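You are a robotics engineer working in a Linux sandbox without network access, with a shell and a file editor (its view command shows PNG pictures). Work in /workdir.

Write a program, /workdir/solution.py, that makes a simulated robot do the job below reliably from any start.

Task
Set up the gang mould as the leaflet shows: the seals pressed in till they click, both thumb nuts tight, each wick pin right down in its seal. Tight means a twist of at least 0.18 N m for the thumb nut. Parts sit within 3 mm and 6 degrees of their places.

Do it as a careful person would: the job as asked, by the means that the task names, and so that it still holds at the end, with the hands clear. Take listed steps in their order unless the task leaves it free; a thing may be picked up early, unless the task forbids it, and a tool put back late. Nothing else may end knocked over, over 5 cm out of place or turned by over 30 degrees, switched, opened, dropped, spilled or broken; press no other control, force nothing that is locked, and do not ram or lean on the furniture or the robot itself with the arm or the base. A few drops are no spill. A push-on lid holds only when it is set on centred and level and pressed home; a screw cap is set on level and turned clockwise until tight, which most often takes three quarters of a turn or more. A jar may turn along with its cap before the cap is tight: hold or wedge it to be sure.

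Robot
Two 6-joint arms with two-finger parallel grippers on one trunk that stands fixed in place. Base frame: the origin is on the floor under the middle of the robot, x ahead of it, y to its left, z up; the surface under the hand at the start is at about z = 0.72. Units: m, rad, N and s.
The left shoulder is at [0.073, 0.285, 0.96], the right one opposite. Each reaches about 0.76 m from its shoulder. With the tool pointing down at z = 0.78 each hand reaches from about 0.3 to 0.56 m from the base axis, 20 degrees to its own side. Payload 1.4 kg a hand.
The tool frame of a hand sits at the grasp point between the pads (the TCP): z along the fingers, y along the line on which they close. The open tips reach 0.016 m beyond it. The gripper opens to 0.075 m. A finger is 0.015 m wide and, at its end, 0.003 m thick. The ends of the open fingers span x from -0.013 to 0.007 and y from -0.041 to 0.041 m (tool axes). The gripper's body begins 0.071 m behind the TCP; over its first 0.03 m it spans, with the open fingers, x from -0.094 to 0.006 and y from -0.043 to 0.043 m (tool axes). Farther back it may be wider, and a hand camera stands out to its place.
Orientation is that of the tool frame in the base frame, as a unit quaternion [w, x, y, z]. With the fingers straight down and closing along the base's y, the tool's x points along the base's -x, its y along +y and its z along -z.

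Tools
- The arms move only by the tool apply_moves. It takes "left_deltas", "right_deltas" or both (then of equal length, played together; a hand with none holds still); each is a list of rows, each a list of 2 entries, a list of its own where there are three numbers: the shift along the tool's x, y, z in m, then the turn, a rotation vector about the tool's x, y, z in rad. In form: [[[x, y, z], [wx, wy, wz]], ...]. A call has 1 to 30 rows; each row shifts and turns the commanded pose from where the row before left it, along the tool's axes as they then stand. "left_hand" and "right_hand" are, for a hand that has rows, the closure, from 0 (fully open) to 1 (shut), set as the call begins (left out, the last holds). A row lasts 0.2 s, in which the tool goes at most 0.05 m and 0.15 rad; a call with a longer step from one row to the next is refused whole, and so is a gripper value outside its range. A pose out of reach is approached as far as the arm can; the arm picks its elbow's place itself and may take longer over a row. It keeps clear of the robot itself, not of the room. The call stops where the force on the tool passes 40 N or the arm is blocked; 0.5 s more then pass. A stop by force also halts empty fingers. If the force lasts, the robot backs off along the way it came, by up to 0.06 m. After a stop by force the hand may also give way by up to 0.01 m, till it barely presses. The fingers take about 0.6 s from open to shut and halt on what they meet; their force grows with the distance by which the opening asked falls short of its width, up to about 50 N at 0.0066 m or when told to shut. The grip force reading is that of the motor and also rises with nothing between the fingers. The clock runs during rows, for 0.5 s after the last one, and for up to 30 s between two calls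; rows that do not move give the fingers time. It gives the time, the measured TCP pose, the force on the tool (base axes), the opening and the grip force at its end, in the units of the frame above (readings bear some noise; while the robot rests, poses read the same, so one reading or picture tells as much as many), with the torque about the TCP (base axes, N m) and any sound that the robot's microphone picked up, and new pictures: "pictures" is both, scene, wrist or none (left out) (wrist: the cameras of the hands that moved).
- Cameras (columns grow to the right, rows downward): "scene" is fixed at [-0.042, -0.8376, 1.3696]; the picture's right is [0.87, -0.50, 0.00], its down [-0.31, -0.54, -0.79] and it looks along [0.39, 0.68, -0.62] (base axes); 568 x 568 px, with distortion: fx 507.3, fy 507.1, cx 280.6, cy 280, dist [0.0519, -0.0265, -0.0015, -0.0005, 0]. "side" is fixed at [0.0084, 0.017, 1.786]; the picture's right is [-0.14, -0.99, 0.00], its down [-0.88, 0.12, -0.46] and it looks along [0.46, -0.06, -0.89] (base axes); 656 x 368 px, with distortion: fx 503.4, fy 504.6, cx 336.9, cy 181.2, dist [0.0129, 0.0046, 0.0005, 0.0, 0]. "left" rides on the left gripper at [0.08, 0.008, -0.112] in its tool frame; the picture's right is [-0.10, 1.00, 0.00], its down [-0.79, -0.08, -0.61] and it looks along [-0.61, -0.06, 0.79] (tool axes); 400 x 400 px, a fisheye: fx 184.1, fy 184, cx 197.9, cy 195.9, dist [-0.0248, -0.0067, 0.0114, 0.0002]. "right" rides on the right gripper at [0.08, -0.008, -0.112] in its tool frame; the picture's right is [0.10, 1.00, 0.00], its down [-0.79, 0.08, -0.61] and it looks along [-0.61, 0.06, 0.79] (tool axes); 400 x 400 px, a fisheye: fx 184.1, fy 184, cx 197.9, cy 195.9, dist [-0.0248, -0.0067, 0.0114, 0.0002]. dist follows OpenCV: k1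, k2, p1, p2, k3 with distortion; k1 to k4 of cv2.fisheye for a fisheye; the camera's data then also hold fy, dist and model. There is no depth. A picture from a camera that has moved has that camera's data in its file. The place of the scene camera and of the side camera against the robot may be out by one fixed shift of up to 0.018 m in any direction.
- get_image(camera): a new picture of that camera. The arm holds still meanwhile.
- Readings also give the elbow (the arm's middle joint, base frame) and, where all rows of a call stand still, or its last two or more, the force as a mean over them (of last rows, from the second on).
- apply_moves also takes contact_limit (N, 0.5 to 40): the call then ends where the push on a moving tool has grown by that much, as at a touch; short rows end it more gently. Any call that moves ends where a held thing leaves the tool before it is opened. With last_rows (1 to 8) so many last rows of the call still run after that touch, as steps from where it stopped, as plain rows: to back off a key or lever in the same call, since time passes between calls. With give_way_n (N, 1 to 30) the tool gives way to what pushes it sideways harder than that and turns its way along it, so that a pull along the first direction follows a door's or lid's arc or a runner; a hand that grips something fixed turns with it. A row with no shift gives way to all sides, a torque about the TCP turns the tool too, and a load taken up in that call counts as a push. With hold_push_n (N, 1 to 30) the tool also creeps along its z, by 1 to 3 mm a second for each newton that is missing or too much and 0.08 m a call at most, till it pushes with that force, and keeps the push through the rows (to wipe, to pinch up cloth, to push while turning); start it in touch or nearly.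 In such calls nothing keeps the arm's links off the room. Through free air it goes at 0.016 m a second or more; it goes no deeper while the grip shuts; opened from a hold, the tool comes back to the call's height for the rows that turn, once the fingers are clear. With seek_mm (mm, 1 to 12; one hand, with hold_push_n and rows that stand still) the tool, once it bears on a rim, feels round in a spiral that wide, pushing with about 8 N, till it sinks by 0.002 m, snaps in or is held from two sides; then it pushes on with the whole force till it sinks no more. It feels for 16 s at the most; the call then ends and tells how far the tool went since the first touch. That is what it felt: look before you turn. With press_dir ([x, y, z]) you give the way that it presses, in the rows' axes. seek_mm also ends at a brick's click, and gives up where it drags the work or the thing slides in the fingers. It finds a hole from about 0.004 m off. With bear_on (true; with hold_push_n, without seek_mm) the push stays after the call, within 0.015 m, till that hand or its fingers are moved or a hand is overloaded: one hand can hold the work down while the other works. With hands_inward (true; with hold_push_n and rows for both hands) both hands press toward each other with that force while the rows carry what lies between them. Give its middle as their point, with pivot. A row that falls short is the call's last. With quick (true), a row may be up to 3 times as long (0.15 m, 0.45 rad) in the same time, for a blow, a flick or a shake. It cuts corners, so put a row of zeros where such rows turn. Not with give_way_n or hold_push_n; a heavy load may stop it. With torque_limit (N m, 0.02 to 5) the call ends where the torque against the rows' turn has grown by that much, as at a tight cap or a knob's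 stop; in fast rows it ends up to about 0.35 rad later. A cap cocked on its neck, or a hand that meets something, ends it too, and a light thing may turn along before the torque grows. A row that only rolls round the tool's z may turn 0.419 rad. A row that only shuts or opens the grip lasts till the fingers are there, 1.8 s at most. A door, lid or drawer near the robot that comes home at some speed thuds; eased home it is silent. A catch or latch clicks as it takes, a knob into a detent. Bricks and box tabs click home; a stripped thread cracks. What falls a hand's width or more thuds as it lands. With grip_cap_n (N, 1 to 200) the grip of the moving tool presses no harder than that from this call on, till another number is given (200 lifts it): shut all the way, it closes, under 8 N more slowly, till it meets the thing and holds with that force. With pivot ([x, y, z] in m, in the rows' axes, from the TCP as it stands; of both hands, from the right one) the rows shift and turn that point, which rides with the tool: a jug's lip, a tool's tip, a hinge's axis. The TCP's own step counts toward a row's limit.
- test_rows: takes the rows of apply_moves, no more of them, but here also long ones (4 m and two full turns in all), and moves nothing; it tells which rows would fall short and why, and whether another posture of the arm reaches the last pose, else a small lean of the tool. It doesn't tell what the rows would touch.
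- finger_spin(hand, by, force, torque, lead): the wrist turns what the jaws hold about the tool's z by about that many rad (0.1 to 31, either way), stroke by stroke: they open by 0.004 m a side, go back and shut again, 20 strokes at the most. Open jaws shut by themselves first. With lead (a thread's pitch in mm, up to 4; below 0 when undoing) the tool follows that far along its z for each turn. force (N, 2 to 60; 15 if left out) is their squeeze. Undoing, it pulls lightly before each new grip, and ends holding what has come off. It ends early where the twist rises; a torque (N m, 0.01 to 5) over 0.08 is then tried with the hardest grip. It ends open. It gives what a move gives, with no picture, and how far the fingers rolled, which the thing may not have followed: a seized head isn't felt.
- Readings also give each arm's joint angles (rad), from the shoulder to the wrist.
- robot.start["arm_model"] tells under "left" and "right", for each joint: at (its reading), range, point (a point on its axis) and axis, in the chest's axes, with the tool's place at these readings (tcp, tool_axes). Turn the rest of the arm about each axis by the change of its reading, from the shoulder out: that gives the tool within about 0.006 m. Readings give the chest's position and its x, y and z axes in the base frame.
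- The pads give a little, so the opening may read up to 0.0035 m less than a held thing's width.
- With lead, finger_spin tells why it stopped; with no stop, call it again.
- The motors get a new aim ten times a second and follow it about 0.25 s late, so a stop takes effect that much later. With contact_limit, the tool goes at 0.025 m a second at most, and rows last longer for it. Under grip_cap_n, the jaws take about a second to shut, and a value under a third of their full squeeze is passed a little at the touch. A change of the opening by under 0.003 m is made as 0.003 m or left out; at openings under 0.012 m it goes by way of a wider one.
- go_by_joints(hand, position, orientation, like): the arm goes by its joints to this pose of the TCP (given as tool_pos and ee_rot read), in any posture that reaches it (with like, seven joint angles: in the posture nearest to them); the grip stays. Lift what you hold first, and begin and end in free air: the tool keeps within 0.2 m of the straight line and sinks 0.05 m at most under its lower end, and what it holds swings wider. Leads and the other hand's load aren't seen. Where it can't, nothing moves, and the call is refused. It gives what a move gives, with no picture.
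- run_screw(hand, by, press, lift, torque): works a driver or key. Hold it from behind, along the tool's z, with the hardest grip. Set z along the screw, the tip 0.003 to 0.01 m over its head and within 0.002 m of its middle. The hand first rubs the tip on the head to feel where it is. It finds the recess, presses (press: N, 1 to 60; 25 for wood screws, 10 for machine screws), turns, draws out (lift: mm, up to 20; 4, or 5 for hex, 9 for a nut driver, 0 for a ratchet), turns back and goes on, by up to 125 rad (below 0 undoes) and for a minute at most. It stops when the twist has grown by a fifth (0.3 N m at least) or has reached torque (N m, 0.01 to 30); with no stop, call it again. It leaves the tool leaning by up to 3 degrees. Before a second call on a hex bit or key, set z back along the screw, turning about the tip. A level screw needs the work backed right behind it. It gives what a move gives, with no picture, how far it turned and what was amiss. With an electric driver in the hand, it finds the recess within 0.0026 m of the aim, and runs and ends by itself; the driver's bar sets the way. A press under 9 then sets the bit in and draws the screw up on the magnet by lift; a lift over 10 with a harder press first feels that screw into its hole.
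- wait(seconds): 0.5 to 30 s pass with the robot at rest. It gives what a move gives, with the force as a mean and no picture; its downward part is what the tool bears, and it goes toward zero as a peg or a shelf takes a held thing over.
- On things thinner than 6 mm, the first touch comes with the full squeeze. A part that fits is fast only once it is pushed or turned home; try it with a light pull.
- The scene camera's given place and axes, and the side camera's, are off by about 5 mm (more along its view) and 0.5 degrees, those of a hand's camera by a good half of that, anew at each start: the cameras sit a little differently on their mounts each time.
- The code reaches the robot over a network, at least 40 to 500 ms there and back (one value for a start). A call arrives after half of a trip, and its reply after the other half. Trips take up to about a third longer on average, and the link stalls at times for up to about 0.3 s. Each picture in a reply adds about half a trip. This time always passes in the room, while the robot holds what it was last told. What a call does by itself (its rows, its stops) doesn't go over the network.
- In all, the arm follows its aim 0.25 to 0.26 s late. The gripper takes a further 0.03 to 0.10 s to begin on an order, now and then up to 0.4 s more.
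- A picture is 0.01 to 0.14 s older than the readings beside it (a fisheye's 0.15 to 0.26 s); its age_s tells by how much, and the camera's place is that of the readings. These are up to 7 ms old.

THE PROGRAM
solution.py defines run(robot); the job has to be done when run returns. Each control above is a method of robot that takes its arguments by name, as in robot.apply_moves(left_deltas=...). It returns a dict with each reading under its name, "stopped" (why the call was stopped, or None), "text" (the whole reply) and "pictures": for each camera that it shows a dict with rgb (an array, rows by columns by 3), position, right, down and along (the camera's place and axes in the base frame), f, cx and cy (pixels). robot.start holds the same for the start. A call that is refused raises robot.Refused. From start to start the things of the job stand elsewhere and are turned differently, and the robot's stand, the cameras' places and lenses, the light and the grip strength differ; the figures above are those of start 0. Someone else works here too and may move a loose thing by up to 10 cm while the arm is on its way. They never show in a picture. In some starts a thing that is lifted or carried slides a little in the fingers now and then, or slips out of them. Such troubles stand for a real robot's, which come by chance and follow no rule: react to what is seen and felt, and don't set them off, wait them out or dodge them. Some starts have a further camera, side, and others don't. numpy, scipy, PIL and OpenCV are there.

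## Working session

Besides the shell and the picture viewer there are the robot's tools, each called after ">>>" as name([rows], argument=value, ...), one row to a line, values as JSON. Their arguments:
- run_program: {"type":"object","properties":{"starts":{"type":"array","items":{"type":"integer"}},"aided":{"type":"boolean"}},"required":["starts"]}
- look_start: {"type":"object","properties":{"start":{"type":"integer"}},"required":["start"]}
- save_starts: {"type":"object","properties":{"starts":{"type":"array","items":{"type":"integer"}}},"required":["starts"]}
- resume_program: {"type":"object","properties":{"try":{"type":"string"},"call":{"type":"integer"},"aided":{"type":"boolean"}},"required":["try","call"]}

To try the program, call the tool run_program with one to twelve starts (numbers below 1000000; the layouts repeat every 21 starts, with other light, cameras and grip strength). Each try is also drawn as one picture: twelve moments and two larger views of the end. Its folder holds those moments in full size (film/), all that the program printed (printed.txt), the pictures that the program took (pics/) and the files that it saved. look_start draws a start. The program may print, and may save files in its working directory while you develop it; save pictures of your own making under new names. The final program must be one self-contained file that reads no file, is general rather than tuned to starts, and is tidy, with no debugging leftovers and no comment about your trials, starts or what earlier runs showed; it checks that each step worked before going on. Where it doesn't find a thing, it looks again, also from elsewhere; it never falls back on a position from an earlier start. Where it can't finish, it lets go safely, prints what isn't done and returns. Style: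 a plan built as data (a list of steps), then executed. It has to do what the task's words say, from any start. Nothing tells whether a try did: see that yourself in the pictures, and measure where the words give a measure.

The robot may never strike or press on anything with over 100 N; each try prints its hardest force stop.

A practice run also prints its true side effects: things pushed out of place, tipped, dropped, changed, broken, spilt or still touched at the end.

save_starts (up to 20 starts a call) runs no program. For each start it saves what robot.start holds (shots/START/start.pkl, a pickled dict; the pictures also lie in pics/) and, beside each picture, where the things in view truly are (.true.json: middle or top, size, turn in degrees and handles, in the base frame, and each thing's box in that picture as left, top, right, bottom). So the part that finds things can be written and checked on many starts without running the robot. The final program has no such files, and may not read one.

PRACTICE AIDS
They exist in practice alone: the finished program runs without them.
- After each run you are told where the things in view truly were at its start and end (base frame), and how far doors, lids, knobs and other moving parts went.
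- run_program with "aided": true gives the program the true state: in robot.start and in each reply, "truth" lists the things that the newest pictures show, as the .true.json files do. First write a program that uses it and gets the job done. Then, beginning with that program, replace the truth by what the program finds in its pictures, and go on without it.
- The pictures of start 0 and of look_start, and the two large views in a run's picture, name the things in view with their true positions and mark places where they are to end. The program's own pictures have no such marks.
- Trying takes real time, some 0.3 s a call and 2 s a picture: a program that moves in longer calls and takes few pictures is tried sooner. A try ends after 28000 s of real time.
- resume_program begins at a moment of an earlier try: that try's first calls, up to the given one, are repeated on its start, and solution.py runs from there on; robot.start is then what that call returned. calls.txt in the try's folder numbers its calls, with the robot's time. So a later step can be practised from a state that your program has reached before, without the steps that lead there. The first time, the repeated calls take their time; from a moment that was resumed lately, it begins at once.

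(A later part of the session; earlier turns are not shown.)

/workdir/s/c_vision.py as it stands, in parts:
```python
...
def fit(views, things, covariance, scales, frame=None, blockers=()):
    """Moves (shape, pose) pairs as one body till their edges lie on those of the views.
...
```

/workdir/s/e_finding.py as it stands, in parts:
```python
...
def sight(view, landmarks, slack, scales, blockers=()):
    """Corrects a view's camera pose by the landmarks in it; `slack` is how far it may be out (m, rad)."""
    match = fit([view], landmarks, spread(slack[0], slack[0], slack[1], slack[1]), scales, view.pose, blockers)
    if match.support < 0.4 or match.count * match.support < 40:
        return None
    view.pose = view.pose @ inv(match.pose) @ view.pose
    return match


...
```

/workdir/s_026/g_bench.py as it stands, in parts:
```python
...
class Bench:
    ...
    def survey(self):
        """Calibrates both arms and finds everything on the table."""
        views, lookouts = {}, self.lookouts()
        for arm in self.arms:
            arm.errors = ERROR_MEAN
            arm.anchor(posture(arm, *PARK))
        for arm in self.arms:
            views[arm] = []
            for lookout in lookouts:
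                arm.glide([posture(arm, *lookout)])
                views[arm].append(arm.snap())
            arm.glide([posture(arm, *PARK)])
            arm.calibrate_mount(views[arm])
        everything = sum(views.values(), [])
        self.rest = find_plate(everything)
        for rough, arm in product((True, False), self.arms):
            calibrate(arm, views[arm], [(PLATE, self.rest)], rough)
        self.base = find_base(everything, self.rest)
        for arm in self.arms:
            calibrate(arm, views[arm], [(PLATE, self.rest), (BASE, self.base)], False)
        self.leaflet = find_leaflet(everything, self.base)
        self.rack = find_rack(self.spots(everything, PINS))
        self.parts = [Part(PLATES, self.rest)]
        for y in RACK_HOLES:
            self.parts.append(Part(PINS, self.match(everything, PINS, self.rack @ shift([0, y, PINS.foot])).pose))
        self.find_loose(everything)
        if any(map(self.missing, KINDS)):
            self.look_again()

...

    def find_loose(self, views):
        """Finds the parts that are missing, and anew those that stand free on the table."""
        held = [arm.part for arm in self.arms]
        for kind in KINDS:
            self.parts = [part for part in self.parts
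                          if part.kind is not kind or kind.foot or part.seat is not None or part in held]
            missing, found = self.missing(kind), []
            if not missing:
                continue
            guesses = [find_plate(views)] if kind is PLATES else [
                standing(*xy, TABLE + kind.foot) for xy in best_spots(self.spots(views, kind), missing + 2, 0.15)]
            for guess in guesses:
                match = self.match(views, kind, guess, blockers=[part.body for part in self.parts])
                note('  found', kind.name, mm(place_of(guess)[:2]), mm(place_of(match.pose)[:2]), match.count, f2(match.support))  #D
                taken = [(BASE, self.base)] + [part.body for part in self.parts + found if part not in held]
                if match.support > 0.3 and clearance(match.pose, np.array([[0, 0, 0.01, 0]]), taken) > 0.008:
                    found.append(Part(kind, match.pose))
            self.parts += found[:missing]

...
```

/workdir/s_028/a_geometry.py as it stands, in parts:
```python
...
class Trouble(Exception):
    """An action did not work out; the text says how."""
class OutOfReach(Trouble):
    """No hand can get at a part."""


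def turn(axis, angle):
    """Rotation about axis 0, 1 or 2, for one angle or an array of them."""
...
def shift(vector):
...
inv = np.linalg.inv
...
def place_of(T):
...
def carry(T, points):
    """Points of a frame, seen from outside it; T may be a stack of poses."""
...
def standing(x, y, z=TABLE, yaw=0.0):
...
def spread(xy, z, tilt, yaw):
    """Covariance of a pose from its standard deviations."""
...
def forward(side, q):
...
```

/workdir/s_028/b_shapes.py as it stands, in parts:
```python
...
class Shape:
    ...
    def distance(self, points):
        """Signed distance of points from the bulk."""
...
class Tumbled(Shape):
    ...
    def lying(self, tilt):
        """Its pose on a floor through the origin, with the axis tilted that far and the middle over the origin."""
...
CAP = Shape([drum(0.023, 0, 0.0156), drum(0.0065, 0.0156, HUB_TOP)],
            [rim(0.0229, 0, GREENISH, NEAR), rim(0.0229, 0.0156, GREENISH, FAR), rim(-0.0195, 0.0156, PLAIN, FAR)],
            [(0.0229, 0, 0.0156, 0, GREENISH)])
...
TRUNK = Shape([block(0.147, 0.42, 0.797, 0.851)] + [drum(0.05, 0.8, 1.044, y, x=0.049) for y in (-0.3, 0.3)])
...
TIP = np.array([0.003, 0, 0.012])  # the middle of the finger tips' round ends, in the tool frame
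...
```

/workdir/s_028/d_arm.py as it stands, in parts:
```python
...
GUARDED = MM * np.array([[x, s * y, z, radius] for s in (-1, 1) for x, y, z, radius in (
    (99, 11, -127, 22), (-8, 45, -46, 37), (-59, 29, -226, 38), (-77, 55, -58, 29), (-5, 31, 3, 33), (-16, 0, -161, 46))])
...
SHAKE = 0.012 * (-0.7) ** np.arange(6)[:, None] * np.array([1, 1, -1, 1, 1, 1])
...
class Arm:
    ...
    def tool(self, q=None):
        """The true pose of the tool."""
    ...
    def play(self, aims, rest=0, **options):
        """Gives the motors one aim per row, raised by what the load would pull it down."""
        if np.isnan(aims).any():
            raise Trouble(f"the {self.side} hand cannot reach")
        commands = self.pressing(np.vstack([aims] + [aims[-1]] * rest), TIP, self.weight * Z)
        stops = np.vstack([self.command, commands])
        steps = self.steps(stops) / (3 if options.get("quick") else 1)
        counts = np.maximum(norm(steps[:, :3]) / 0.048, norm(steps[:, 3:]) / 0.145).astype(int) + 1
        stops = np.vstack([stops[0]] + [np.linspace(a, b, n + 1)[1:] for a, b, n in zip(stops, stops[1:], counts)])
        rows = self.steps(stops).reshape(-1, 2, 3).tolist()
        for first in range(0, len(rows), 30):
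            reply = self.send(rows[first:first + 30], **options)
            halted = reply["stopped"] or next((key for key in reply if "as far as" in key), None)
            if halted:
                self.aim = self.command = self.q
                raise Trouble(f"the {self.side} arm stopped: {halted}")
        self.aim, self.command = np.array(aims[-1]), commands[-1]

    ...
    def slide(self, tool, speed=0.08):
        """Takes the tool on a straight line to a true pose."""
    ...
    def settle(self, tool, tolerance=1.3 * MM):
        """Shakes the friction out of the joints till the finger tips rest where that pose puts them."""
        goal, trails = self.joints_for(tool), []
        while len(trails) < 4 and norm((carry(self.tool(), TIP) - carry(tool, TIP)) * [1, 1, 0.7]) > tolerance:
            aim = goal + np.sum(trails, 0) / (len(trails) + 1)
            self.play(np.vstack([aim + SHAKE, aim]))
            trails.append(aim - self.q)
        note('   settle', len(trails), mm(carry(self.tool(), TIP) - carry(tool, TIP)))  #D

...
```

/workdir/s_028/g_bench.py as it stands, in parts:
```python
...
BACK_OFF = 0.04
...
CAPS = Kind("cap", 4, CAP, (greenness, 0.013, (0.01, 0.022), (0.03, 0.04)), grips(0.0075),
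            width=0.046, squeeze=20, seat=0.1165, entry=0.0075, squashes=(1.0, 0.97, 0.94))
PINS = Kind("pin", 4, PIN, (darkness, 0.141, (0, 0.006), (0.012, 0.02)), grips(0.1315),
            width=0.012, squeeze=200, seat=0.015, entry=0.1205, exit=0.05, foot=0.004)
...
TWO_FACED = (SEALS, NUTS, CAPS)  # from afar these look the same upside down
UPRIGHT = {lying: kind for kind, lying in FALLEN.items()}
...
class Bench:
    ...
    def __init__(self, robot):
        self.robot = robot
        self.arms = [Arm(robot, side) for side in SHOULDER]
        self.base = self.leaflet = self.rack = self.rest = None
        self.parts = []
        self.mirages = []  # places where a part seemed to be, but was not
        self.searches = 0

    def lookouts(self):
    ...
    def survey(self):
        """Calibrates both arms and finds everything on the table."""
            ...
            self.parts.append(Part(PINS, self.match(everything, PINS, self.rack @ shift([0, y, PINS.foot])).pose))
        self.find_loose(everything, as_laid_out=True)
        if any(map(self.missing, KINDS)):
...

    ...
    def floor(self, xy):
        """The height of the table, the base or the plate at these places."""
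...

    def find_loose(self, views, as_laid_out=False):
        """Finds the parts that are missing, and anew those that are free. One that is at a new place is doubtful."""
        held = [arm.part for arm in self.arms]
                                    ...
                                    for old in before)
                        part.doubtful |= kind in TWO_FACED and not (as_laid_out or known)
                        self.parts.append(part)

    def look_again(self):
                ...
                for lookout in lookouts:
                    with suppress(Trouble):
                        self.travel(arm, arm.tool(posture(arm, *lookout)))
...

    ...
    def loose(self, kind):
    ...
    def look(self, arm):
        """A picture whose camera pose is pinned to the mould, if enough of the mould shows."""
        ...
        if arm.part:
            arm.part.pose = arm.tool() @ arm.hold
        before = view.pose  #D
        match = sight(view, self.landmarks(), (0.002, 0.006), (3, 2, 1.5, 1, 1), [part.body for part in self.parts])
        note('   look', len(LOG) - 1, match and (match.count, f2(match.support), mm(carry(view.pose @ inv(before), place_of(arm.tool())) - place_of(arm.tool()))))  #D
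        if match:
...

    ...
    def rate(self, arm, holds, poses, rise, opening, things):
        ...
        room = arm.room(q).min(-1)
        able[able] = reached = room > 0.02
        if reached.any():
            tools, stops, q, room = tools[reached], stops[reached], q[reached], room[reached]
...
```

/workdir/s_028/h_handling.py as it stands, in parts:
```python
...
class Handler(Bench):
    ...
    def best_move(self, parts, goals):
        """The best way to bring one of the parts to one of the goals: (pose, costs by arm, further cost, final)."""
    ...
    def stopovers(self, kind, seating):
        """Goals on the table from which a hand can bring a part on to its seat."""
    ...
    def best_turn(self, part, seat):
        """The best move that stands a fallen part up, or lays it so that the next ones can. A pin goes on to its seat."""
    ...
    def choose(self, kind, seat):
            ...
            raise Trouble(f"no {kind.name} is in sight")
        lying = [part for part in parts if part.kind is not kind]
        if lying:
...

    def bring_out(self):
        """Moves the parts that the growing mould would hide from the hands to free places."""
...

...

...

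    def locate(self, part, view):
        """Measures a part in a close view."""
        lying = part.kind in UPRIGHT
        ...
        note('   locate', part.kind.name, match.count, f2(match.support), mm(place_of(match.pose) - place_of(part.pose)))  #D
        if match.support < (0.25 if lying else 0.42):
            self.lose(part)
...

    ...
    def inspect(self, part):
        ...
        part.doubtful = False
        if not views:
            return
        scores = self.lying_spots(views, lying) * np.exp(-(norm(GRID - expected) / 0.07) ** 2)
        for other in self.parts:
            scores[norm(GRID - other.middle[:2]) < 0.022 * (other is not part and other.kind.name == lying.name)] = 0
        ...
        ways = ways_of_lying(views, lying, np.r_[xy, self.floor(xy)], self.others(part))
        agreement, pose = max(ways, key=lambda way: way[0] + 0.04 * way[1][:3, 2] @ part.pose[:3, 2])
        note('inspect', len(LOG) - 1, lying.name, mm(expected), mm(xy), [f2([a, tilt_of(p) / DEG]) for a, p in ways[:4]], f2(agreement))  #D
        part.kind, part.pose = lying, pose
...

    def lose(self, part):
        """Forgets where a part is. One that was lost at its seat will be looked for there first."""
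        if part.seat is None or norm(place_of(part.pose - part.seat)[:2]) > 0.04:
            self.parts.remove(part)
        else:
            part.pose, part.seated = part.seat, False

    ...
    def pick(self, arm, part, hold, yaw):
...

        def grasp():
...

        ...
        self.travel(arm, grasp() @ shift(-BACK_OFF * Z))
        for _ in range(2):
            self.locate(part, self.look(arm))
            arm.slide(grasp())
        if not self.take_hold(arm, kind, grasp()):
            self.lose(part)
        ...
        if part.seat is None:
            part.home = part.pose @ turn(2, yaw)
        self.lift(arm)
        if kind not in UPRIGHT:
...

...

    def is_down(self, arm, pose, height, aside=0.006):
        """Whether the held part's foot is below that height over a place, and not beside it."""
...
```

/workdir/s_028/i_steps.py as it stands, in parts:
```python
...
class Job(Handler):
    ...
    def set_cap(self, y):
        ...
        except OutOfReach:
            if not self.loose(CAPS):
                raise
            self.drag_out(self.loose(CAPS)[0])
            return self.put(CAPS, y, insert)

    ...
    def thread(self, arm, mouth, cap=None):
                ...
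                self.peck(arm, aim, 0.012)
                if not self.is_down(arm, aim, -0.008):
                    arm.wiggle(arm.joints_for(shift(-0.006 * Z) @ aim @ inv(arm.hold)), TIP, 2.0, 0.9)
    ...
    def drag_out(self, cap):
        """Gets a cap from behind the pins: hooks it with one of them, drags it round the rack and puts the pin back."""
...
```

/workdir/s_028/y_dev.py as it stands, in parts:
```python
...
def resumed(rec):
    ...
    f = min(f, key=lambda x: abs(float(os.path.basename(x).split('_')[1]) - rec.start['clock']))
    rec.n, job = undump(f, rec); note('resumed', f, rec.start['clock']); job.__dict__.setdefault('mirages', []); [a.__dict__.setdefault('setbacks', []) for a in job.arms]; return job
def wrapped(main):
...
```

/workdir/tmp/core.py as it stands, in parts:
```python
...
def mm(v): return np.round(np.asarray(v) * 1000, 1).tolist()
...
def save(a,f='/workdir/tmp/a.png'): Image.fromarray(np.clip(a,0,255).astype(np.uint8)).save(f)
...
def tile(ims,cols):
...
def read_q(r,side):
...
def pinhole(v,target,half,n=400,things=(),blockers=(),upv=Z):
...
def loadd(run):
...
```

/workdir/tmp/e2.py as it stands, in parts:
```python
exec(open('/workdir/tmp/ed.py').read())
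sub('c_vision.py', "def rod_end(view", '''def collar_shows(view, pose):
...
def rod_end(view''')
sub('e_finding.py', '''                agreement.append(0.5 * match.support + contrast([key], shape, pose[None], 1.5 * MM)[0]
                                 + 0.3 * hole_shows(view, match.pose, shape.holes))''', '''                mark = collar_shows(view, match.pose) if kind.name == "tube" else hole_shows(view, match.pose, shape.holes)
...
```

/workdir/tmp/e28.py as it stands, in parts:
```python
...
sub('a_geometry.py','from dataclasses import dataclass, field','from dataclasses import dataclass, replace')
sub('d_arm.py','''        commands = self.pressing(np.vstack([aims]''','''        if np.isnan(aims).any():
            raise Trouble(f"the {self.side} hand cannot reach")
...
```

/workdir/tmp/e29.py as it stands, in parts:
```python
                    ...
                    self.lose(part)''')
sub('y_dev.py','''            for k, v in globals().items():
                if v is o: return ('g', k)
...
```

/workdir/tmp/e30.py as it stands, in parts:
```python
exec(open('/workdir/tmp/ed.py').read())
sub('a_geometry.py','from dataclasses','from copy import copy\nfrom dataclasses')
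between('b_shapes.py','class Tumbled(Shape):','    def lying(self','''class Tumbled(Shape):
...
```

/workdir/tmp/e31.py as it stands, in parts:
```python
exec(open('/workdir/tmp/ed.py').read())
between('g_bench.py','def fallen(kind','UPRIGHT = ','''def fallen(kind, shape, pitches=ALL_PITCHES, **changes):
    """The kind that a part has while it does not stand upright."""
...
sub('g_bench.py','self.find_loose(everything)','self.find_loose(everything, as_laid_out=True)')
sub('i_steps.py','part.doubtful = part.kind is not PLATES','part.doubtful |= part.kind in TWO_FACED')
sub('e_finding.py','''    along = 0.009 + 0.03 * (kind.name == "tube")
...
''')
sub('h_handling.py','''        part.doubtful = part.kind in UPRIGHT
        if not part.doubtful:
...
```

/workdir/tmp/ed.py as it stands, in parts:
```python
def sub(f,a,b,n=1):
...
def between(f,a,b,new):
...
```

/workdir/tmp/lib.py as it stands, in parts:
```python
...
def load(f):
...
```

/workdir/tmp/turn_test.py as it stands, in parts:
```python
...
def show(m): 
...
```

```bash
cd /workdir && sed -n 370,402p runs/028_start131/notes.txt; sed -n 178,200p runs/028_start133/notes.txt; cat tmp/core.py | head -60
```

```text
move cap right [2.42, 5.0, 50.0, -58.18] [202.2, 1.4, 720.0] True
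   look 482 (281, 0.91, [1.7, -4.3, -2.6])
   locate cap 55 0.82 [0.1, 0.0, 0.5]
   look 484 (229, 0.85, [-0.2, -0.5, -0.4])
   locate cap 55 0.45 [-0.1, -0.3, -0.4]
   ! 486 right hand out of reach, approached as far as the arm can: row 1 (row 1: the arm would meet the robot's body; short by 0.004 m and 0.017 rad)
TROUBLE 486 set cap 4 on its tube the right arm stopped: right hand out of reach, approached as far as the arm can
move cap right [2.3, 5.0, 20.0, -58.18] [202.2, 1.1, 720.1] True
   look 492 (101, 0.93, [1.2, -3.6, -2.6])
   locate cap 55 0.38 [0.7, 0.5, 1.1]
TROUBLE 492 set cap 4 on its tube the cap is not where it was
   look 499 (466, 0.79, [2.1, -1.1, -1.4])
   look 501 None
   look 503 (358, 0.7, [2.2, 0.2, 0.1])
   look 505 (341, 0.79, [1.6, -0.1, -1.4])
   look 507 (418, 0.81, [-0.4, 0.3, -0.5])
   look 509 (383, 0.68, [-1.7, -0.7, -1.5])
   look 511 (339, 0.82, [-0.4, -1.5, 0.5])
   look 513 (330, 0.86, [-1.7, -1.6, -0.3])
   look 516 (482, 0.86, [1.3, 0.9, -1.2])
   look 518 None
   look 520 (394, 0.84, [1.2, 0.4, 0.4])
   look 522 (338, 0.93, [0.7, 0.4, -0.7])
   look 524 (424, 0.89, [-0.6, -0.7, 0.1])
   look 526 (364, 0.85, [-1.3, 0.1, -1.0])
   look 528 (347, 0.91, [-0.5, 1.7, 0.8])
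   look 530 (288, 0.88, [-0.7, 0.1, -0.3])
  found cap [202.4, 0.9] 369 0.54
   look 533 None
   look 535 None
   look 537 (183, 0.74, [-0.1, 2.3, -2.1])
inspect 537 cap [202.4, 0.9] [204.0, 0.0] [[0.44, 178.31], [0.39, 0.07], [0.37, 90.61], [0.27, 90.02]] 0.39
TROUBLE 537 set cap 4 on its tube the cap is not where it seemed to be
   at [-3.8, -0.4, 0.2] [11.1, 3.3] [8.9, -8.6, 2.7] 36.4 need -4.5
   over [-2.4, 0.1, -3.7] [-2.8, 3.2, -0.2]
   over [0.9, 2.2, -1.8] [0.1, 5.1, 3.3]
   over [0.6, 1.7, -1.4] [5.9, 3.0, 2.1]
   over [-0.7, 1.6, -2.9] [0.6, 5.3, 1.6]
   at [-5.1, 4.5, -8.2] [14.6, -20.4] [3.5, -1.9, -0.5] 36.4 need -4.5
   look 218 (283, 0.93, [-0.7, -0.3, 0.2])
   hold 120 0.84 [-0.5, 0.1, 0.4, -4.5, -65.0, 2.2] 36.4 tip [-0.0, 0.1, 84.1]
TROUBLE 218 stand tube 3 on its seal the left hand cannot reach
TROUBLE 221 stand tube 3 on its seal the left hand cannot reach
   look 225 (118, 0.86, [-0.0, -1.2, 3.2])
   hold 121 0.88 [-0.1, -0.1, 0.4, -2.1, -0.7, 1.0] 36.4 tip [-0.7, -0.1, 84.3]
   press 2.8 0.0 14.4 42.6 [-0.34, 0.07, 1.0]
   let go 20.0 [50.0, 50.0, 50.0, 50.0, 50.0, 50.0]
move tube left [1.41, 35.0, -10.0, -22.09] [512.1, 211.4, 722.2] True
   look 233 (215, 0.92, [0.4, 1.1, -0.6])
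   locate tube 156 0.9 [0.3, 0.0, -0.2]
   look 235 (106, 0.88, [-0.2, 0.3, 0.5])
   locate tube 158 0.91 [-0.3, 0.6, -0.3]
   settle 2 [-0.6, 0.3, -0.5]
   gripped 36.4 58.0
   look 241 (110, 0.97, [-0.1, -0.0, 0.0])
   hold 127 0.92 [0.4, 0.1, -0.5, -4.9, 1.1, 3.4] 36.4 tip [-0.8, 0.0, 85.1]
import glob,pickle,sys,os,json,time
for _f in sorted(glob.glob('/workdir/s/[a-x]_*.py')): exec(compile(open(_f).read(),_f,'exec'))
from PIL import Image
def note(*a): pass
def f2(v): return np.round(np.asarray(v, float), 2).tolist()
def mm(v): return np.round(np.asarray(v) * 1000, 1).tolist()
np.set_printoptions(precision=4,suppress=True,linewidth=200)
def save(a,f='/workdir/tmp/a.png'): Image.fromarray(np.clip(a,0,255).astype(np.uint8)).save(f)
def up(a,k): return cv2.resize(a,None,fx=k,fy=k,interpolation=cv2.INTER_CUBIC)
def tile(ims,cols):
    h=max(i.shape[0] for i in ims); w=max(i.shape[1] for i in ims); rows=(len(ims)+cols-1)//cols
    W=np.zeros((rows*h,cols*w,3),np.uint8)
    for k,i in enumerate(ims): W[k//cols*h:k//cols*h+i.shape[0],k%cols*w:k%cols*w+i.shape[1]]=i
    return W
def read_q(r,side):
    w,x,y,z=r[side+'_ee_rot']; T=shift(r[side+'_tool_pos']); T[:3,:3]=Rotation.from_quat([x,y,z,w]).as_matrix(); return inverse(side,T)
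def views_of(run,skip=1):
    out=[];last={}
    for e in pickle.load(open(run+'/log.pkl','rb'))[:]:
        r=e[2]; last={**last,**r}
        if skip: skip-=1; continue
        for n,p in r.get('pictures',{}).items():
            if n in SHOULDER: out.append(View(p,n,read_q(last,n),last[n+'_gripper_width']))
    return out
def pinhole(v,target,half,n=400,things=(),blockers=(),upv=Z):
    "upright pinhole crop around a point, with model edges drawn"
    z=np.array(target,float)-v.eye; d=norm(z); z/=d; x=np.cross(z,upv); x/=norm(x); y=np.cross(z,x)
    t=half/d*np.linspace(-1,1,n)
    im=np.clip(cv2.remap(v.rgb,v.project(v.eye+z+t[None,:,None]*x+t[:,None,None]*y).astype(np.float32),None,cv2.INTER_LANCZOS4),0,255)
    for shape,pose in things:
        P=visible_edges(v,shape,pose,blockers)[0]-v.eye
        for u in (np.c_[P@x,P@y]/(P@z)[:,None]/(half/d)+1)*(n-1)/2:
            if np.all(abs(u)<1e4): cv2.circle(im,(int(round(u[0]*16)),int(round(u[1]*16))),14,(0,255,255),-1,cv2.LINE_AA,4)
    return im
def loadv(run):
    D,plate,base=pickle.load(open(run+'/views.pkl','rb')); V=[]
    for d in D: v=object.__new__(View); v.__dict__=d; V.append(v)
    return V,plate,base
def truths(s):
    out={}
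    for f in glob.glob('/workdir/shots/%d/pics/*.true.json'%(s%21)):
        T=json.load(open(f)); T=T['things'] if isinstance(T,dict) else T
        for t in T: out[(t['name'],tuple(t['centre']))]=t
    return list(out.values())
def gauge(s,plate):
    t=[t for t in truths(s) if t['name']=='clamp plate'][0]
    return plate@inv(standing(*t['centre'][:2],PLATE_REST,(t['yaw']+90)*DEG))
def loadd(run):
    out={}
    if os.path.exists(run+'/dev.pkl'): rows=pickle.load(open(run+'/dev.pkl','rb'))
    else:
        rows=[]; f=open(run+'/views.pk','rb')
        while f.peek(1):
            r=pickle.load(f)
            for k in ('rgb','clear'): r[1][k]=cv2.imdecode(r[1][k],-1)
            rows.append(r)
    for n,d,mount,parts,base in rows:
        v=object.__new__(View); v.__dict__=d; v.mount=mount; v.parts=parts; v.base=base; v.tool=v.pose@inv(mount); out[n]=v
    return out
SH=dict(seal=SEAL,tube=TUBE,nut=NUT,cap=CAP,pin=PIN,plate=PLATE)
```

```bash
cd /workdir && sed -n 166,186p runs/028_start133/notes.txt; cat > tmp/v1.py <<'E'
exec(open('/workdir/tmp/core.py').read())
V=loadd('/workdir/runs/028_start131')
ims=[]
for n in (482,484,492,533,535,537):
    v=V[n]; P=[p for k,p in v.parts if k=='cap' and p[0,3]<0.22][0]
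    print(n,mm(v.eye),mm(place_of(v.tool)))
    ims.append(v.rgb); 
for n in (482,484,492,533,535,537):
    v=V[n]; P=[p for k,p in v.parts if k=='cap' and p[0,3]<0.22][0]
    ims.append(pinhole(v,place_of(P),0.06,400,[(CAP,P)]))
save(cv2.resize(tile(ims,6),None,fx=.75,fy=.75))
E
python tmp/v1.py
```

```text
   locate tube 156 0.83 [-0.5, 1.3, 1.0]
   settle 2 [-0.7, 0.1, -0.5]
   gripped 36.7 58.4
   look 199 (101, 0.97, [0.2, 1.2, -0.7])
   hold 120 0.89 [0.4, -0.1, -0.4, 7.8, -6.1, -4.4] 36.7 tip [-1.3, 0.0, 84.6]
   look 202 (295, 0.92, [-1.5, -0.3, -0.8])
   hold 120 0.97 [0.4, 0.1, -0.7, -2.1, -1.5, 1.2] 36.7 tip [-0.7, 0.1, 84.5]
   over [-0.7, -2.7, 4.3] [2.2, -6.2, -2.5]
   over [-0.2, -0.4, 4.0] [-1.6, -0.5, 2.0]
   at [-4.8, 4.9, -9.8] [14.4, -21.8] [-9.2, 8.4, -1.7] 36.4 need -4.5
   over [-1.5, -2.1, 1.0] [-5.6, -2.4, 2.8]
   over [0.7, -0.8, 1.6] [-2.1, -0.7, 3.7]
   at [-3.8, -0.4, 0.2] [11.1, 3.3] [8.9, -8.6, 2.7] 36.4 need -4.5
   over [-2.4, 0.1, -3.7] [-2.8, 3.2, -0.2]
   over [0.9, 2.2, -1.8] [0.1, 5.1, 3.3]
   over [0.6, 1.7, -1.4] [5.9, 3.0, 2.1]
   over [-0.7, 1.6, -2.9] [0.6, 5.3, 1.6]
   at [-5.1, 4.5, -8.2] [14.6, -20.4] [3.5, -1.9, -0.5] 36.4 need -4.5
   look 218 (283, 0.93, [-0.7, -0.3, 0.2])
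   hold 120 0.84 [-0.5, 0.1, 0.4, -4.5, -65.0, 2.2] 36.4 tip [-0.0, 0.1, 84.1]
TROUBLE 218 stand tube 3 on its seal the left hand cannot reach
482 [172.5, -57.1, 896.9] [209.5, 1.7, 778.7]
484 [168.6, -56.8, 860.7] [205.7, 2.8, 742.9]
492 [148.3, -32.4, 890.7] [208.1, -1.7, 771.3]
533 [125.4, 8.9, 894.7] [205.8, -0.1, 786.8]
535 [317.8, 123.6, 777.7] [224.7, 26.4, 770.0]
537 [141.4, 49.1, 892.0] [206.3, 1.3, 783.9]
```

View /workdir/tmp/a.png

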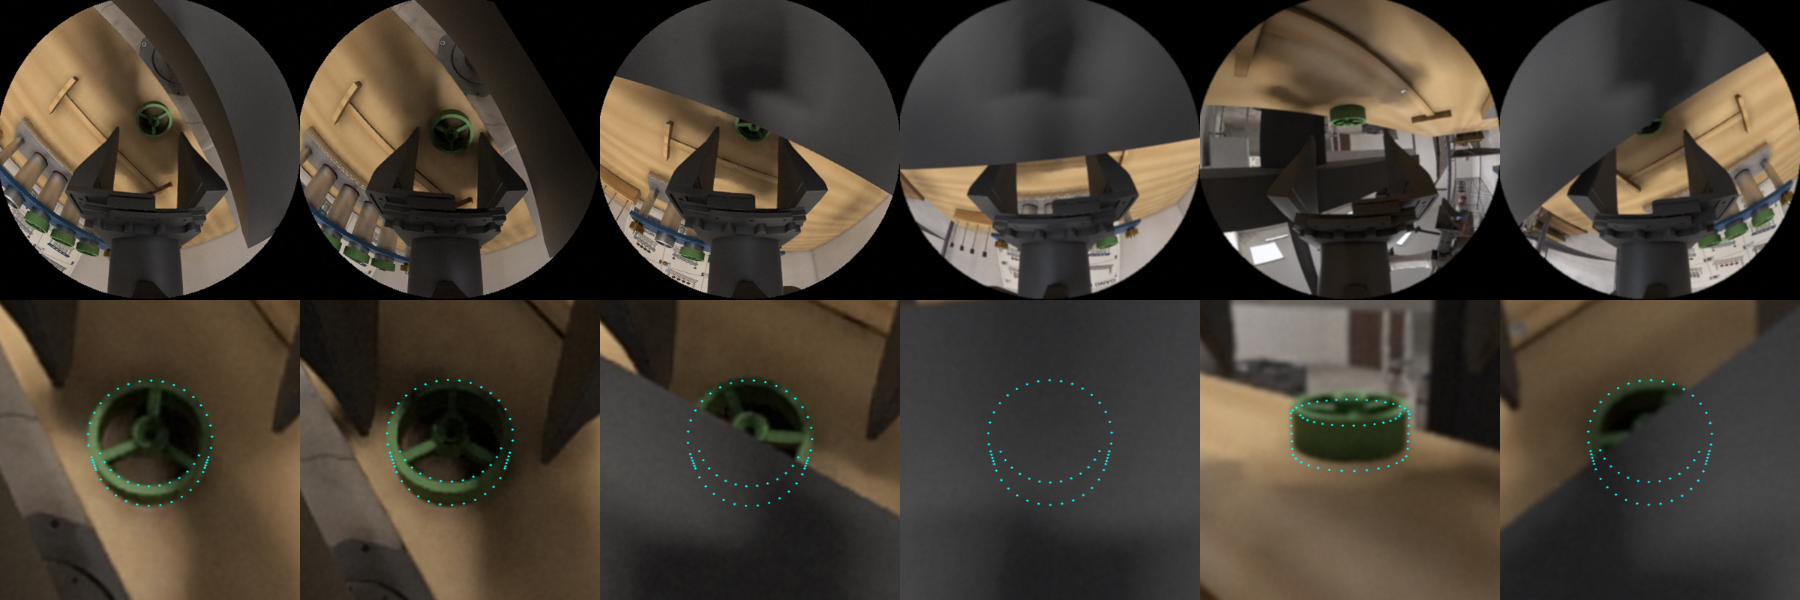

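```bash
cd /workdir && cat > tmp/e1.py <<'E'
exec(open('/workdir/tmp/ed.py').read())
# 1
sub('h_handling.py','''        if not views:
            return
        scores''','''        if not views:
            part.kind, part.pose = UPRIGHT[lying], standing(*expected, self.floor(expected))
            return
        scores''')
sub('h_handling.py','''        agreement, pose = max(ways, key=lambda way: way[0] + 0.04 * way[1][:3, 2] @ part.pose[:3, 2])
''','''        likely = 0.04 * part.pose[:3, 2] + 0.1 * Z * (lying.name not in self.dropped)
        agreement, pose = max(ways, key=lambda way: way[0] + way[1][:3, 2] @ likely)
''')
between('h_handling.py','''        lying = [part for part in parts if part.kind is not kind]''','''    def bring_out''','''        upright = [part for part in parts if part.kind is kind]
        for part in parts:
            if part not in upright and (move := self.best_turn(part, seat)).cost < np.inf:
                return move
        if upright:
            seating = self.seating(kind, seat, astray)
            goals = [(seat, seating, 0, True)]
            move = self.best_move(upright, goals)
            if move.cost > 2.2 and not kind.foot and not astray:
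                move = self.best_move(upright, goals + self.stopovers(kind, seating))
            if move.cost < np.inf:
                return move
        raise OutOfReach(f"no hand can bring a {kind.name} to its place")

''')
sub('i_steps.py','''            if not self.loose(CAPS):
                raise
            self.drag_out(self.loose(CAPS)[0])
''','''            behind = [cap for cap in self.loose(CAPS) if cap.kind is CAPS and place_of(inv(self.rack) @ cap.pose)[0] > 0]
            if not behind:
                raise
            self.drag_out(behind[0])
''')
# 2
sub('h_handling.py','''            part.home = part.pose @ turn(2, yaw)
''','''            taken_from = part.home if kind is PINS and part.home is not None else part.pose
            part.home = shift(place_of(taken_from - part.pose)) @ part.pose @ turn(2, yaw)
''')
# 3
sub('g_bench.py','''        able[able] = reached = room > 0.02
''','''        sight_lines = carry(tools, np.linspace(place_of(arm.mount) - BACK_OFF * Z, TIP, 16))
        able[able] = reached = (room > 0.02) & (TRUNK.distance(sight_lines).min(-1) > 0.024)
''')
sub('d_arm.py','''            self.play(np.vstack([aim + SHAKE, aim]))
''','''            with suppress(OutOfReach):
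                self.play(np.vstack([aim + SHAKE, aim]))
''')
sub('d_arm.py','''                raise Trouble(f"the {self.side} arm stopped: {halted}")''','''                raise (Trouble if reply["stopped"] else OutOfReach)(f"the {self.side} arm stopped: {halted}")''')
sub('a_geometry.py','"""No hand can get at a part."""','"""A hand cannot get to where it should."""')
sub('h_handling.py','''        for _ in range(2):
            self.locate(part, self.look(arm))
            arm.slide(grasp())
''','''        for least in (0.42, 0.3):
            self.locate(part, self.look(arm), least)
            arm.slide(grasp())
''')
sub('h_handling.py','''    def locate(self, part, view):
        """Measures a part in a close view."""''','''    def locate(self, part, view, least=0.42):
        """Measures a part in a close view, in which at least that share of its edges has to show."""''')
sub('h_handling.py','''(0.25 if lying else 0.42)''','''least * (0.6 if lying else 1)''')
# 4
sub('g_bench.py','''        self.searches = 0
''','''        self.dropped = set()  # names of the kinds of which a part has fallen
        self.searches = 0
''')
sub('g_bench.py','''self.find_loose(everything, as_laid_out=True)''','''self.find_loose(everything)''')
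sub('g_bench.py','''def find_loose(self, views, as_laid_out=False):
        """Finds the parts that are missing, and anew those that are free. One that is at a new place is doubtful."""''','''def find_loose(self, views):
        """Finds the parts that are missing, and anew those that are free. One that may have fallen is doubtful."""''')
sub('g_bench.py','''kind in TWO_FACED and not (as_laid_out or known)''','''kind in TWO_FACED and kind.name in self.dropped and not known''')
sub('i_steps.py','''                    part.pose = arm.tool() @ arm.hold
                    self.lose(part)
''','''                    part.pose = arm.tool() @ arm.hold
                    self.dropped.add(part.kind.name)
                    self.lose(part)
''')
sub('i_steps.py','''        self.parts.remove(part)
        raise Trouble(f"the {kind.name} is not at its place")''','''        self.dropped.add(kind.name)
        self.parts.remove(part)
        raise Trouble(f"the {kind.name} is not at its place")''')
# 5
sub('e_finding.py','''    match = fit([view], landmarks, spread(slack[0], slack[0], slack[1], slack[1]), scales, view.pose, blockers)
''','''    covariance = spread(slack[0], slack[0], slack[1], slack[1])
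    match = fit([view], landmarks, covariance, scales, view.pose, blockers)
    if match.support < 0.65:
        wider = fit([view], landmarks, 4 * covariance, (6, 4, *scales), view.pose, blockers)
        match = wider if wider.support > max(match.support + 0.15, 0.6) else match
''')
sub('h_handling.py','aside=0.006','aside=0.009')
sub('i_steps.py','self.is_down(arm, aim, -0.008)','self.is_down(arm, aim, -0.008, 0.006)',0)
sub('y_dev.py',"job.__dict__.setdefault('mirages', []);","job.__dict__.setdefault('mirages', []); job.__dict__.setdefault('dropped', set());")
E
python tmp/e1.py; grep -n "GUARDED\[:, 3\]" s/d_arm.py; ./build.sh; python - <<'E'
exec(open('/workdir/tmp/core.py').read())
L=pickle.load(open('/workdir/runs/028_start131/log.pkl','rb'))
for n in (484,485,486):
    q=read_q(L[n][2],'right'); c=carry(forward('right',q),GUARDED[:,:3]); print(n,mm(TRUNK.distance(c)-GUARDED[:,3]))
print(L[486][1]['right_deltas'][:2]); print(L[486][2]['text'])
E
```

```text
75:        room[able] = np.minimum(room[able], 8 * (TRUNK.distance(centres) - GUARDED[:, 3]).min(-1))
2225 solution.py
484 [17.1, 72.8, 145.2, 133.4, 74.8, 58.1, 11.3, 4.2, 113.3, 49.3, 37.5, 58.1]
485 [17.4, 72.5, 145.4, 133.1, 74.3, 58.2, 11.7, 3.8, 113.5, 49.0, 37.0, 58.2]
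486 [16.3, 71.2, 144.1, 131.6, 73.4, 56.9, 11.0, 2.3, 112.5, 47.2, 36.2, 56.9]
[[[0.0019490233939284882, 0.005259639939939137, 0.001626114259833611], [-0.007985000455509341, 0.01426577329399208, -0.023491656567341798]], [[-0.0030099805982679514, -0.00901751009740806, -0.0028873388828541957], [0.013571909300239215, -0.024245871545660415, 0.04003218018187851]]]
clock: 1008.4
left_tool_pos: [0.2698, 0.359, 0.9801]
left_ee_rot: [-0.001, 0.0, 1.0, 0.003]
left_wrist_force: [0.8, 0.5, 0.8]
left_moment: [-0.02, 0.0, 0.03]
left_gripper_width: 0.0412
left_grasp_force: 0.1
left_joint angles: [-0.225, -0.044, 0.0, 1.869, 1.318, 1.576, -0.225]
left_elbow: [0.0681, 0.3021, 1.2241]
right_tool_pos: [0.212, 0.0078, 0.747]
right_ee_rot: [-0.05, -0.423, 0.904, -0.018]
right_wrist_force: [3.4, 4.1, 0.2]
right_moment: [-0.17, 0.15, 0.05]
right_gripper_width: 0.066
right_grasp_force: 0.1
right_joint angles: [1.072, 0.824, 0.0, 1.663, 0.756, 1.539, 0.195]
right_elbow: [0.1621, -0.1119, 1.139]
right hand out of reach, approached as far as the arm can: row 1 (row 1: the arm would meet the robot's body; short by 0.004 m and 0.017 rad)
right joints allow a turn about the tool's z of: [0.0, 0.0]
chest position: [-0.0001, -0.0, 0.96]
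chest axes: [[1.0, 0.0, 0.0], [0.0, 1.0, 0.0], [0.0, 0.0, 1.0]]
```

```bash
cd /workdir && cat > tmp/e1.py <<'E'
exec(open('/workdir/tmp/ed.py').read())
sub('d_arm.py','with suppress(OutOfReach):','with suppress(Trouble):')
sub('d_arm.py','raise (Trouble if reply["stopped"] else OutOfReach)(f','raise Trouble(f')
sub('a_geometry.py','"""A hand cannot get to where it should."""','"""No hand can get at a part."""')
sub('d_arm.py','8 * (TRUNK.distance(centres) - GUARDED[:, 3]).min(-1))','8 * (TRUNK.distance(centres) - GUARDED[:, 3] - 0.003).min(-1))')
E
python tmp/e1.py; ./build.sh; (timeout 560 python tmp/dry.py 0 1 2 3 4 5 6 7 8 9 10 > tmp/d1.txt 2>&1 &  timeout 560 python tmp/dry.py 11 12 13 14 15 16 17 18 19 20 > tmp/d2.txt 2>&1; wait); cat tmp/d1.txt tmp/d2.txt | cut -c1-700
```

```text
2225 solution.py
0 833 22 sR0.3/5 sR0.5/20 sL0.6/20 sL0.5/0 tR0.1/5 tL1.1/30 tL0.7/25 tL0.9/30 pR0.3/5 nR0.1/5 nR1.1/30 cR0.6/20 cR0.4/10 cR0.3/10 cR1.2/10 pR1.2/30 pR0.9/25 pR0.7/25 pR0.7/25
1 850 23 ('out', 'cap', [inf, 1.41], [509.0, -67.0, 720.0], [355.0, -270.0, 720.0]) sL0.6/0 sL0.3/5 sL0.3/0 sL1.1/0 tL0.4/20 tL0.2/10 tL0.3/15 tL1.0/30 pL0.2/5 nR0.1/5 nR1.3/35 cR0.8/25 cR0.5/15 cR0.7/0 cR1.2/15 ('way', 1) pR1.5/35 pR1.0/30 pR0.7/25 pR0.5/20
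2 850 21 sL1.4/35 sR0.7/25 sL0.5/20 sL0.4/0 tL1.2/35 tL0.9/30 tL0.7/20 tL0.9/30 pL1.7/30 nR0.4/15 nR0.9/0> nL0.4/15 cL0.6/20 cL1.1/30 cR0.9/25 cR0.7/20 pR2.5/50 pR2.0/45 pR1.6/40 pR1.3/35
3 837 21 sL1.1/30 sL0.4/15 sL0.4/0 sL0.4/5 tR0.2/10 tL0.5/20 tL0.3/15 tL1.4/35 pL0.5/15 nR0.2/10 nR1.7/40 cL0.6/20 cR0.8/25 cR0.6/20 cR0.5/10 pR2.0/45 pR1.5/35 pR1.1/30 pR0.8/25
4 881 24 sR1.6/35 sR1.0/30 sL0.7/25 sL0.8/0 tL1.6/40 tL1.2/35 tL0.9/25 tL0.7/25 pR1.4/25 nR0.3/15 nR1.7/40 cR1.3/30 cR0.9/25 cR0.7/20 ('drag', [2.23, 45.0, 0.0, 0.0], [610.0, -312.0, 724.0], [[98.0, 35.0, 0.0], [55.0, -140.0, 0.0], [-45.0, -150.0, 0.0]]) cR0.6/20 pR2.0/45 pR1.6/40 pR1.3/35 pR1.2/30
5 827 23 sL0.5/0 sL0.3/5 sL0.2/0 sL0.8/5 tL0.4/20 tL0.2/10 tL0.3/15 tL0.7/25 pL0.2/5 nR0.1/5 nR1.3/35 cR0.8/25 cR0.8/15 cR1.0/15 cR3.4/10 pR1.5/35 pR1.0/30 pR0.7/25 pR0.5/20
6 874 25 sL1.1/30 sL0.4/15 sL0.3/10 sL0.2/5 tR0.2/10 tL0.5/20 tL0.3/15 tL0.2/5 pL0.5/15 nR0.2/10 nR1.7/40 cL0.3/10 cR0.8/25 cR0.6/20 ('drag', [3.47, 60.0, 0.0, 30.0], [560.0, -354.0, 724.0], [[174.0, 11.0, 0.0], [55.0, -140.0, 0.0], [-45.0, -150.0, 0.0]]) cR0.4/10 pR2.0/45 pR1.5/35 pR1.1/30 pR0.8/25
7 888 26 sR0.6/0 sR0.6/20 sL1.0/30 sL1.7/0 tR0.5/20 tR1.3/35 tL1.1/30 tL2.9/55 pR0.3/5 nR0.1/5 nR1.1/30 cR0.4/15 cR0.3/10 cR0.3/5 ('drag', [2.54, 45.0, -10.0, -10.0], [560.0, -412.0, 724.0], [[133.0, 10.0, 0.0], [55.0, -140.0, 0.0], [-45.0, -150.0, 0.0]]) cR0.6/20 pR0.9/25 pR0.7/25 pR0.7/25 pR0.8/25
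8 830 24 sL0.8/0 sL0.2/10 sL0.4/10 sL0.5/5 tL0.5/20 tL0.3/15 tL0.2/5 tL1.0/30 pL0.3/5 nR0.3/10 nL1.7/40 cL0.8/25 cR1.1/30 cR0.8/25 cR0.6/15 pR2.5/50 pR2.0/45 pR1.4/35 pR1.1/30
9 886 28 sR0.2/5 sL0.6/20 sL0.5/15 sL0.4/0 tR1.0/30 tL0.7/25 tL0.5/20 tL1.7/40 pR0.4/10 nR0.1/5 nR1.4/35 cL0.5/15 cR0.6/20 cR0.7/10 ('drag', [1.21, 35.0, 0.0, -10.0], [560.0, -312.0, 724.0], [[76.0, -19.0, 0.0], [55.0, -140.0, 0.0], [-45.0, -150.0, 0.0]]) cR0.3/10 pR1.6/35 pR1.1/30 pR0.8/25 pR0.7/25
10 840 20 sR1.6/15 sR1.7/40 sL1.6/35 sL2.1/40 tR0.6/20 tL1.4/10> tR0.8/25 tL1.7/40 tL1.4/35 pR5.1/50 nR0.6/20 nL1.2/30 cR1.4/35 cR1.2/30 cR1.1/30 cR0.9/25 pR2.3/45 pR2.0/45 pR1.8/40 pR2.0/40
11 847 22 sR1.0/15 sL0.7/20 sL0.4/15 sL0.4/0 tL1.2/35 tL0.8/25 tL0.6/20 tL1.0/30 pR0.4/10 nR0.2/5 nR1.3/35 cL0.8/0 cR0.6/20 cR0.5/10 cR0.5/5 pR1.5/35 pR1.1/30 pR0.8/25 pR0.7/25
12 846 21 sR0.6/0 sR0.7/20 sL0.6/20 sL0.5/0 tR1.4/35 tL1.1/30 tL0.7/25 tL0.7/25 pR0.3/5 nR0.1/5 nR1.0/30 cR0.6/20 cR0.5/10 cR0.5/5 cR2.3/45 ('way', 1) pR1.2/30 pR0.9/25 pR0.7/25 pR0.7/25
13 835 18 sL1.4/35 sL0.7/25 sL0.5/20 sL0.6/0 tL1.2/35 tL0.9/30 tL0.7/20 tL0.5/20 pL1.7/30 nR0.4/15 nL1.6/40 cL0.6/20 cR1.3/30 cR1.2/30 cR1.4/35 pR2.5/50 pR2.0/45 pR1.6/40 pR1.3/35
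14 885 24 sL1.3/35 sL0.7/25 sL0.5/20 sL0.4/0 tL1.2/35 tL0.9/30 tL0.7/25 tL2.1/45 pL1.7/30 nR0.4/15 nR0.9/5> nL0.4/15 cL0.6/20 cR1.3/30 cR0.9/25 ('drag', [2.17, 45.0, 0.0, 0.0], [610.0, -308.0, 724.0], [[96.0, -1.0, 0.0], [55.0, -140.0, 0.0], [-45.0, -150.0, 0.0]]) cR0.7/20 pR2.5/50 pR2.0/45 pR1.6/40 pR1.3/35
15 828 19 sR0.8/15 sL1.0/30 sL0.8/25 sL1.4/15 tL1.6/40 tL1.2/35 tL0.9/25 tL0.7/25 pR1.4/25 nR0.3/15 nR1.9/40 cL0.7/20 cR0.9/25 cR0.7/20 cR0.6/15 pR2.0/45 pR1.6/40 pR1.3/35 pR1.2/30
16 831 24 sL0.6/0 sL0.3/10 sL0.9/0 sL1.7/0 tL0.4/20 tL0.2/10 tL0.2/10 tL0.5/20 pL0.2/5 nR0.1/5 nR1.3/35 cL0.8/25 cR0.5/15 cR0.3/10 cR2.5/45 ('way', 1) pR1.5/35 pR1.0/30 pR0.7/25 pR0.5/20
17 883 24 sR1.6/35 sL1.0/30 sL0.7/25 sL0.7/0 tL1.6/40 tL1.2/35 tL0.9/25 tL1.2/35 pR1.4/25 nR0.3/15 nR1.9/40 cR1.3/30 cR0.9/25 cR0.8/20 ('drag', [2.47, 50.0, 0.0, 0.0], [610.0, -312.0, 724.0], [[108.0, 38.0, 0.0], [55.0, -140.0, 0.0], [-45.0, -150.0, 0.0]]) cR0.6/20 pR2.0/45 pR1.6/40 pR1.3/35 pR1.2/30
18 884 26 sR0.4/5 sR0.7/25 sL0.6/20 sL0.5/0 tL1.6/40 tL1.1/30 tL0.7/25 tL1.6/40 pR0.3/5 nR0.1/5 nR1.0/25 cR0.6/20 cR0.5/15 cR0.3/5 ('drag', [1.58, 40.0, -10.0, -10.0], [560.0, -408.0, 724.0], [[98.0, -41.0, 0.0], [55.0, -140.0, 0.0], [-45.0, -150.0, 0.0]]) cR0.4/15 pR1.2/30 pR0.9/25 pR0.7/25 pR0.7/25
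19 882 24 sR0.5/10 sR0.3/10 sL1.0/30 sL1.9/35 tR0.3/15 tR1.3/35 tL1.1/30 tL0.9/30 pR0.3/5 nR0.1/5 nR0.6/20 cR0.4/15 cR0.4/5 cR0.4/5 ('drag', [1.68, 40.0, -10.0, -30.0], [560.0, -366.0, 724.0], [[86.0, 35.0, 0.0], [55.0, -140.0, 0.0], [-45.0, -150.0, 0.0]]) cR0.6/20 pR0.9/25 pR0.7/25 pR0.7/25 pR0.8/25
20 835 24 sR0.3/5 sR0.5/20 sL1.0/30 sR1.7/40 tR0.1/5 tR1.0/30 tL1.1/30 tL0.7/25 pR0.3/5 nR0.2/5 nR0.7/25 cR0.4/15 cR0.3/10 cR0.2/5 cR0.5/15 pR0.9/25 pR0.7/25 pR0.7/25 pR0.8/25
```

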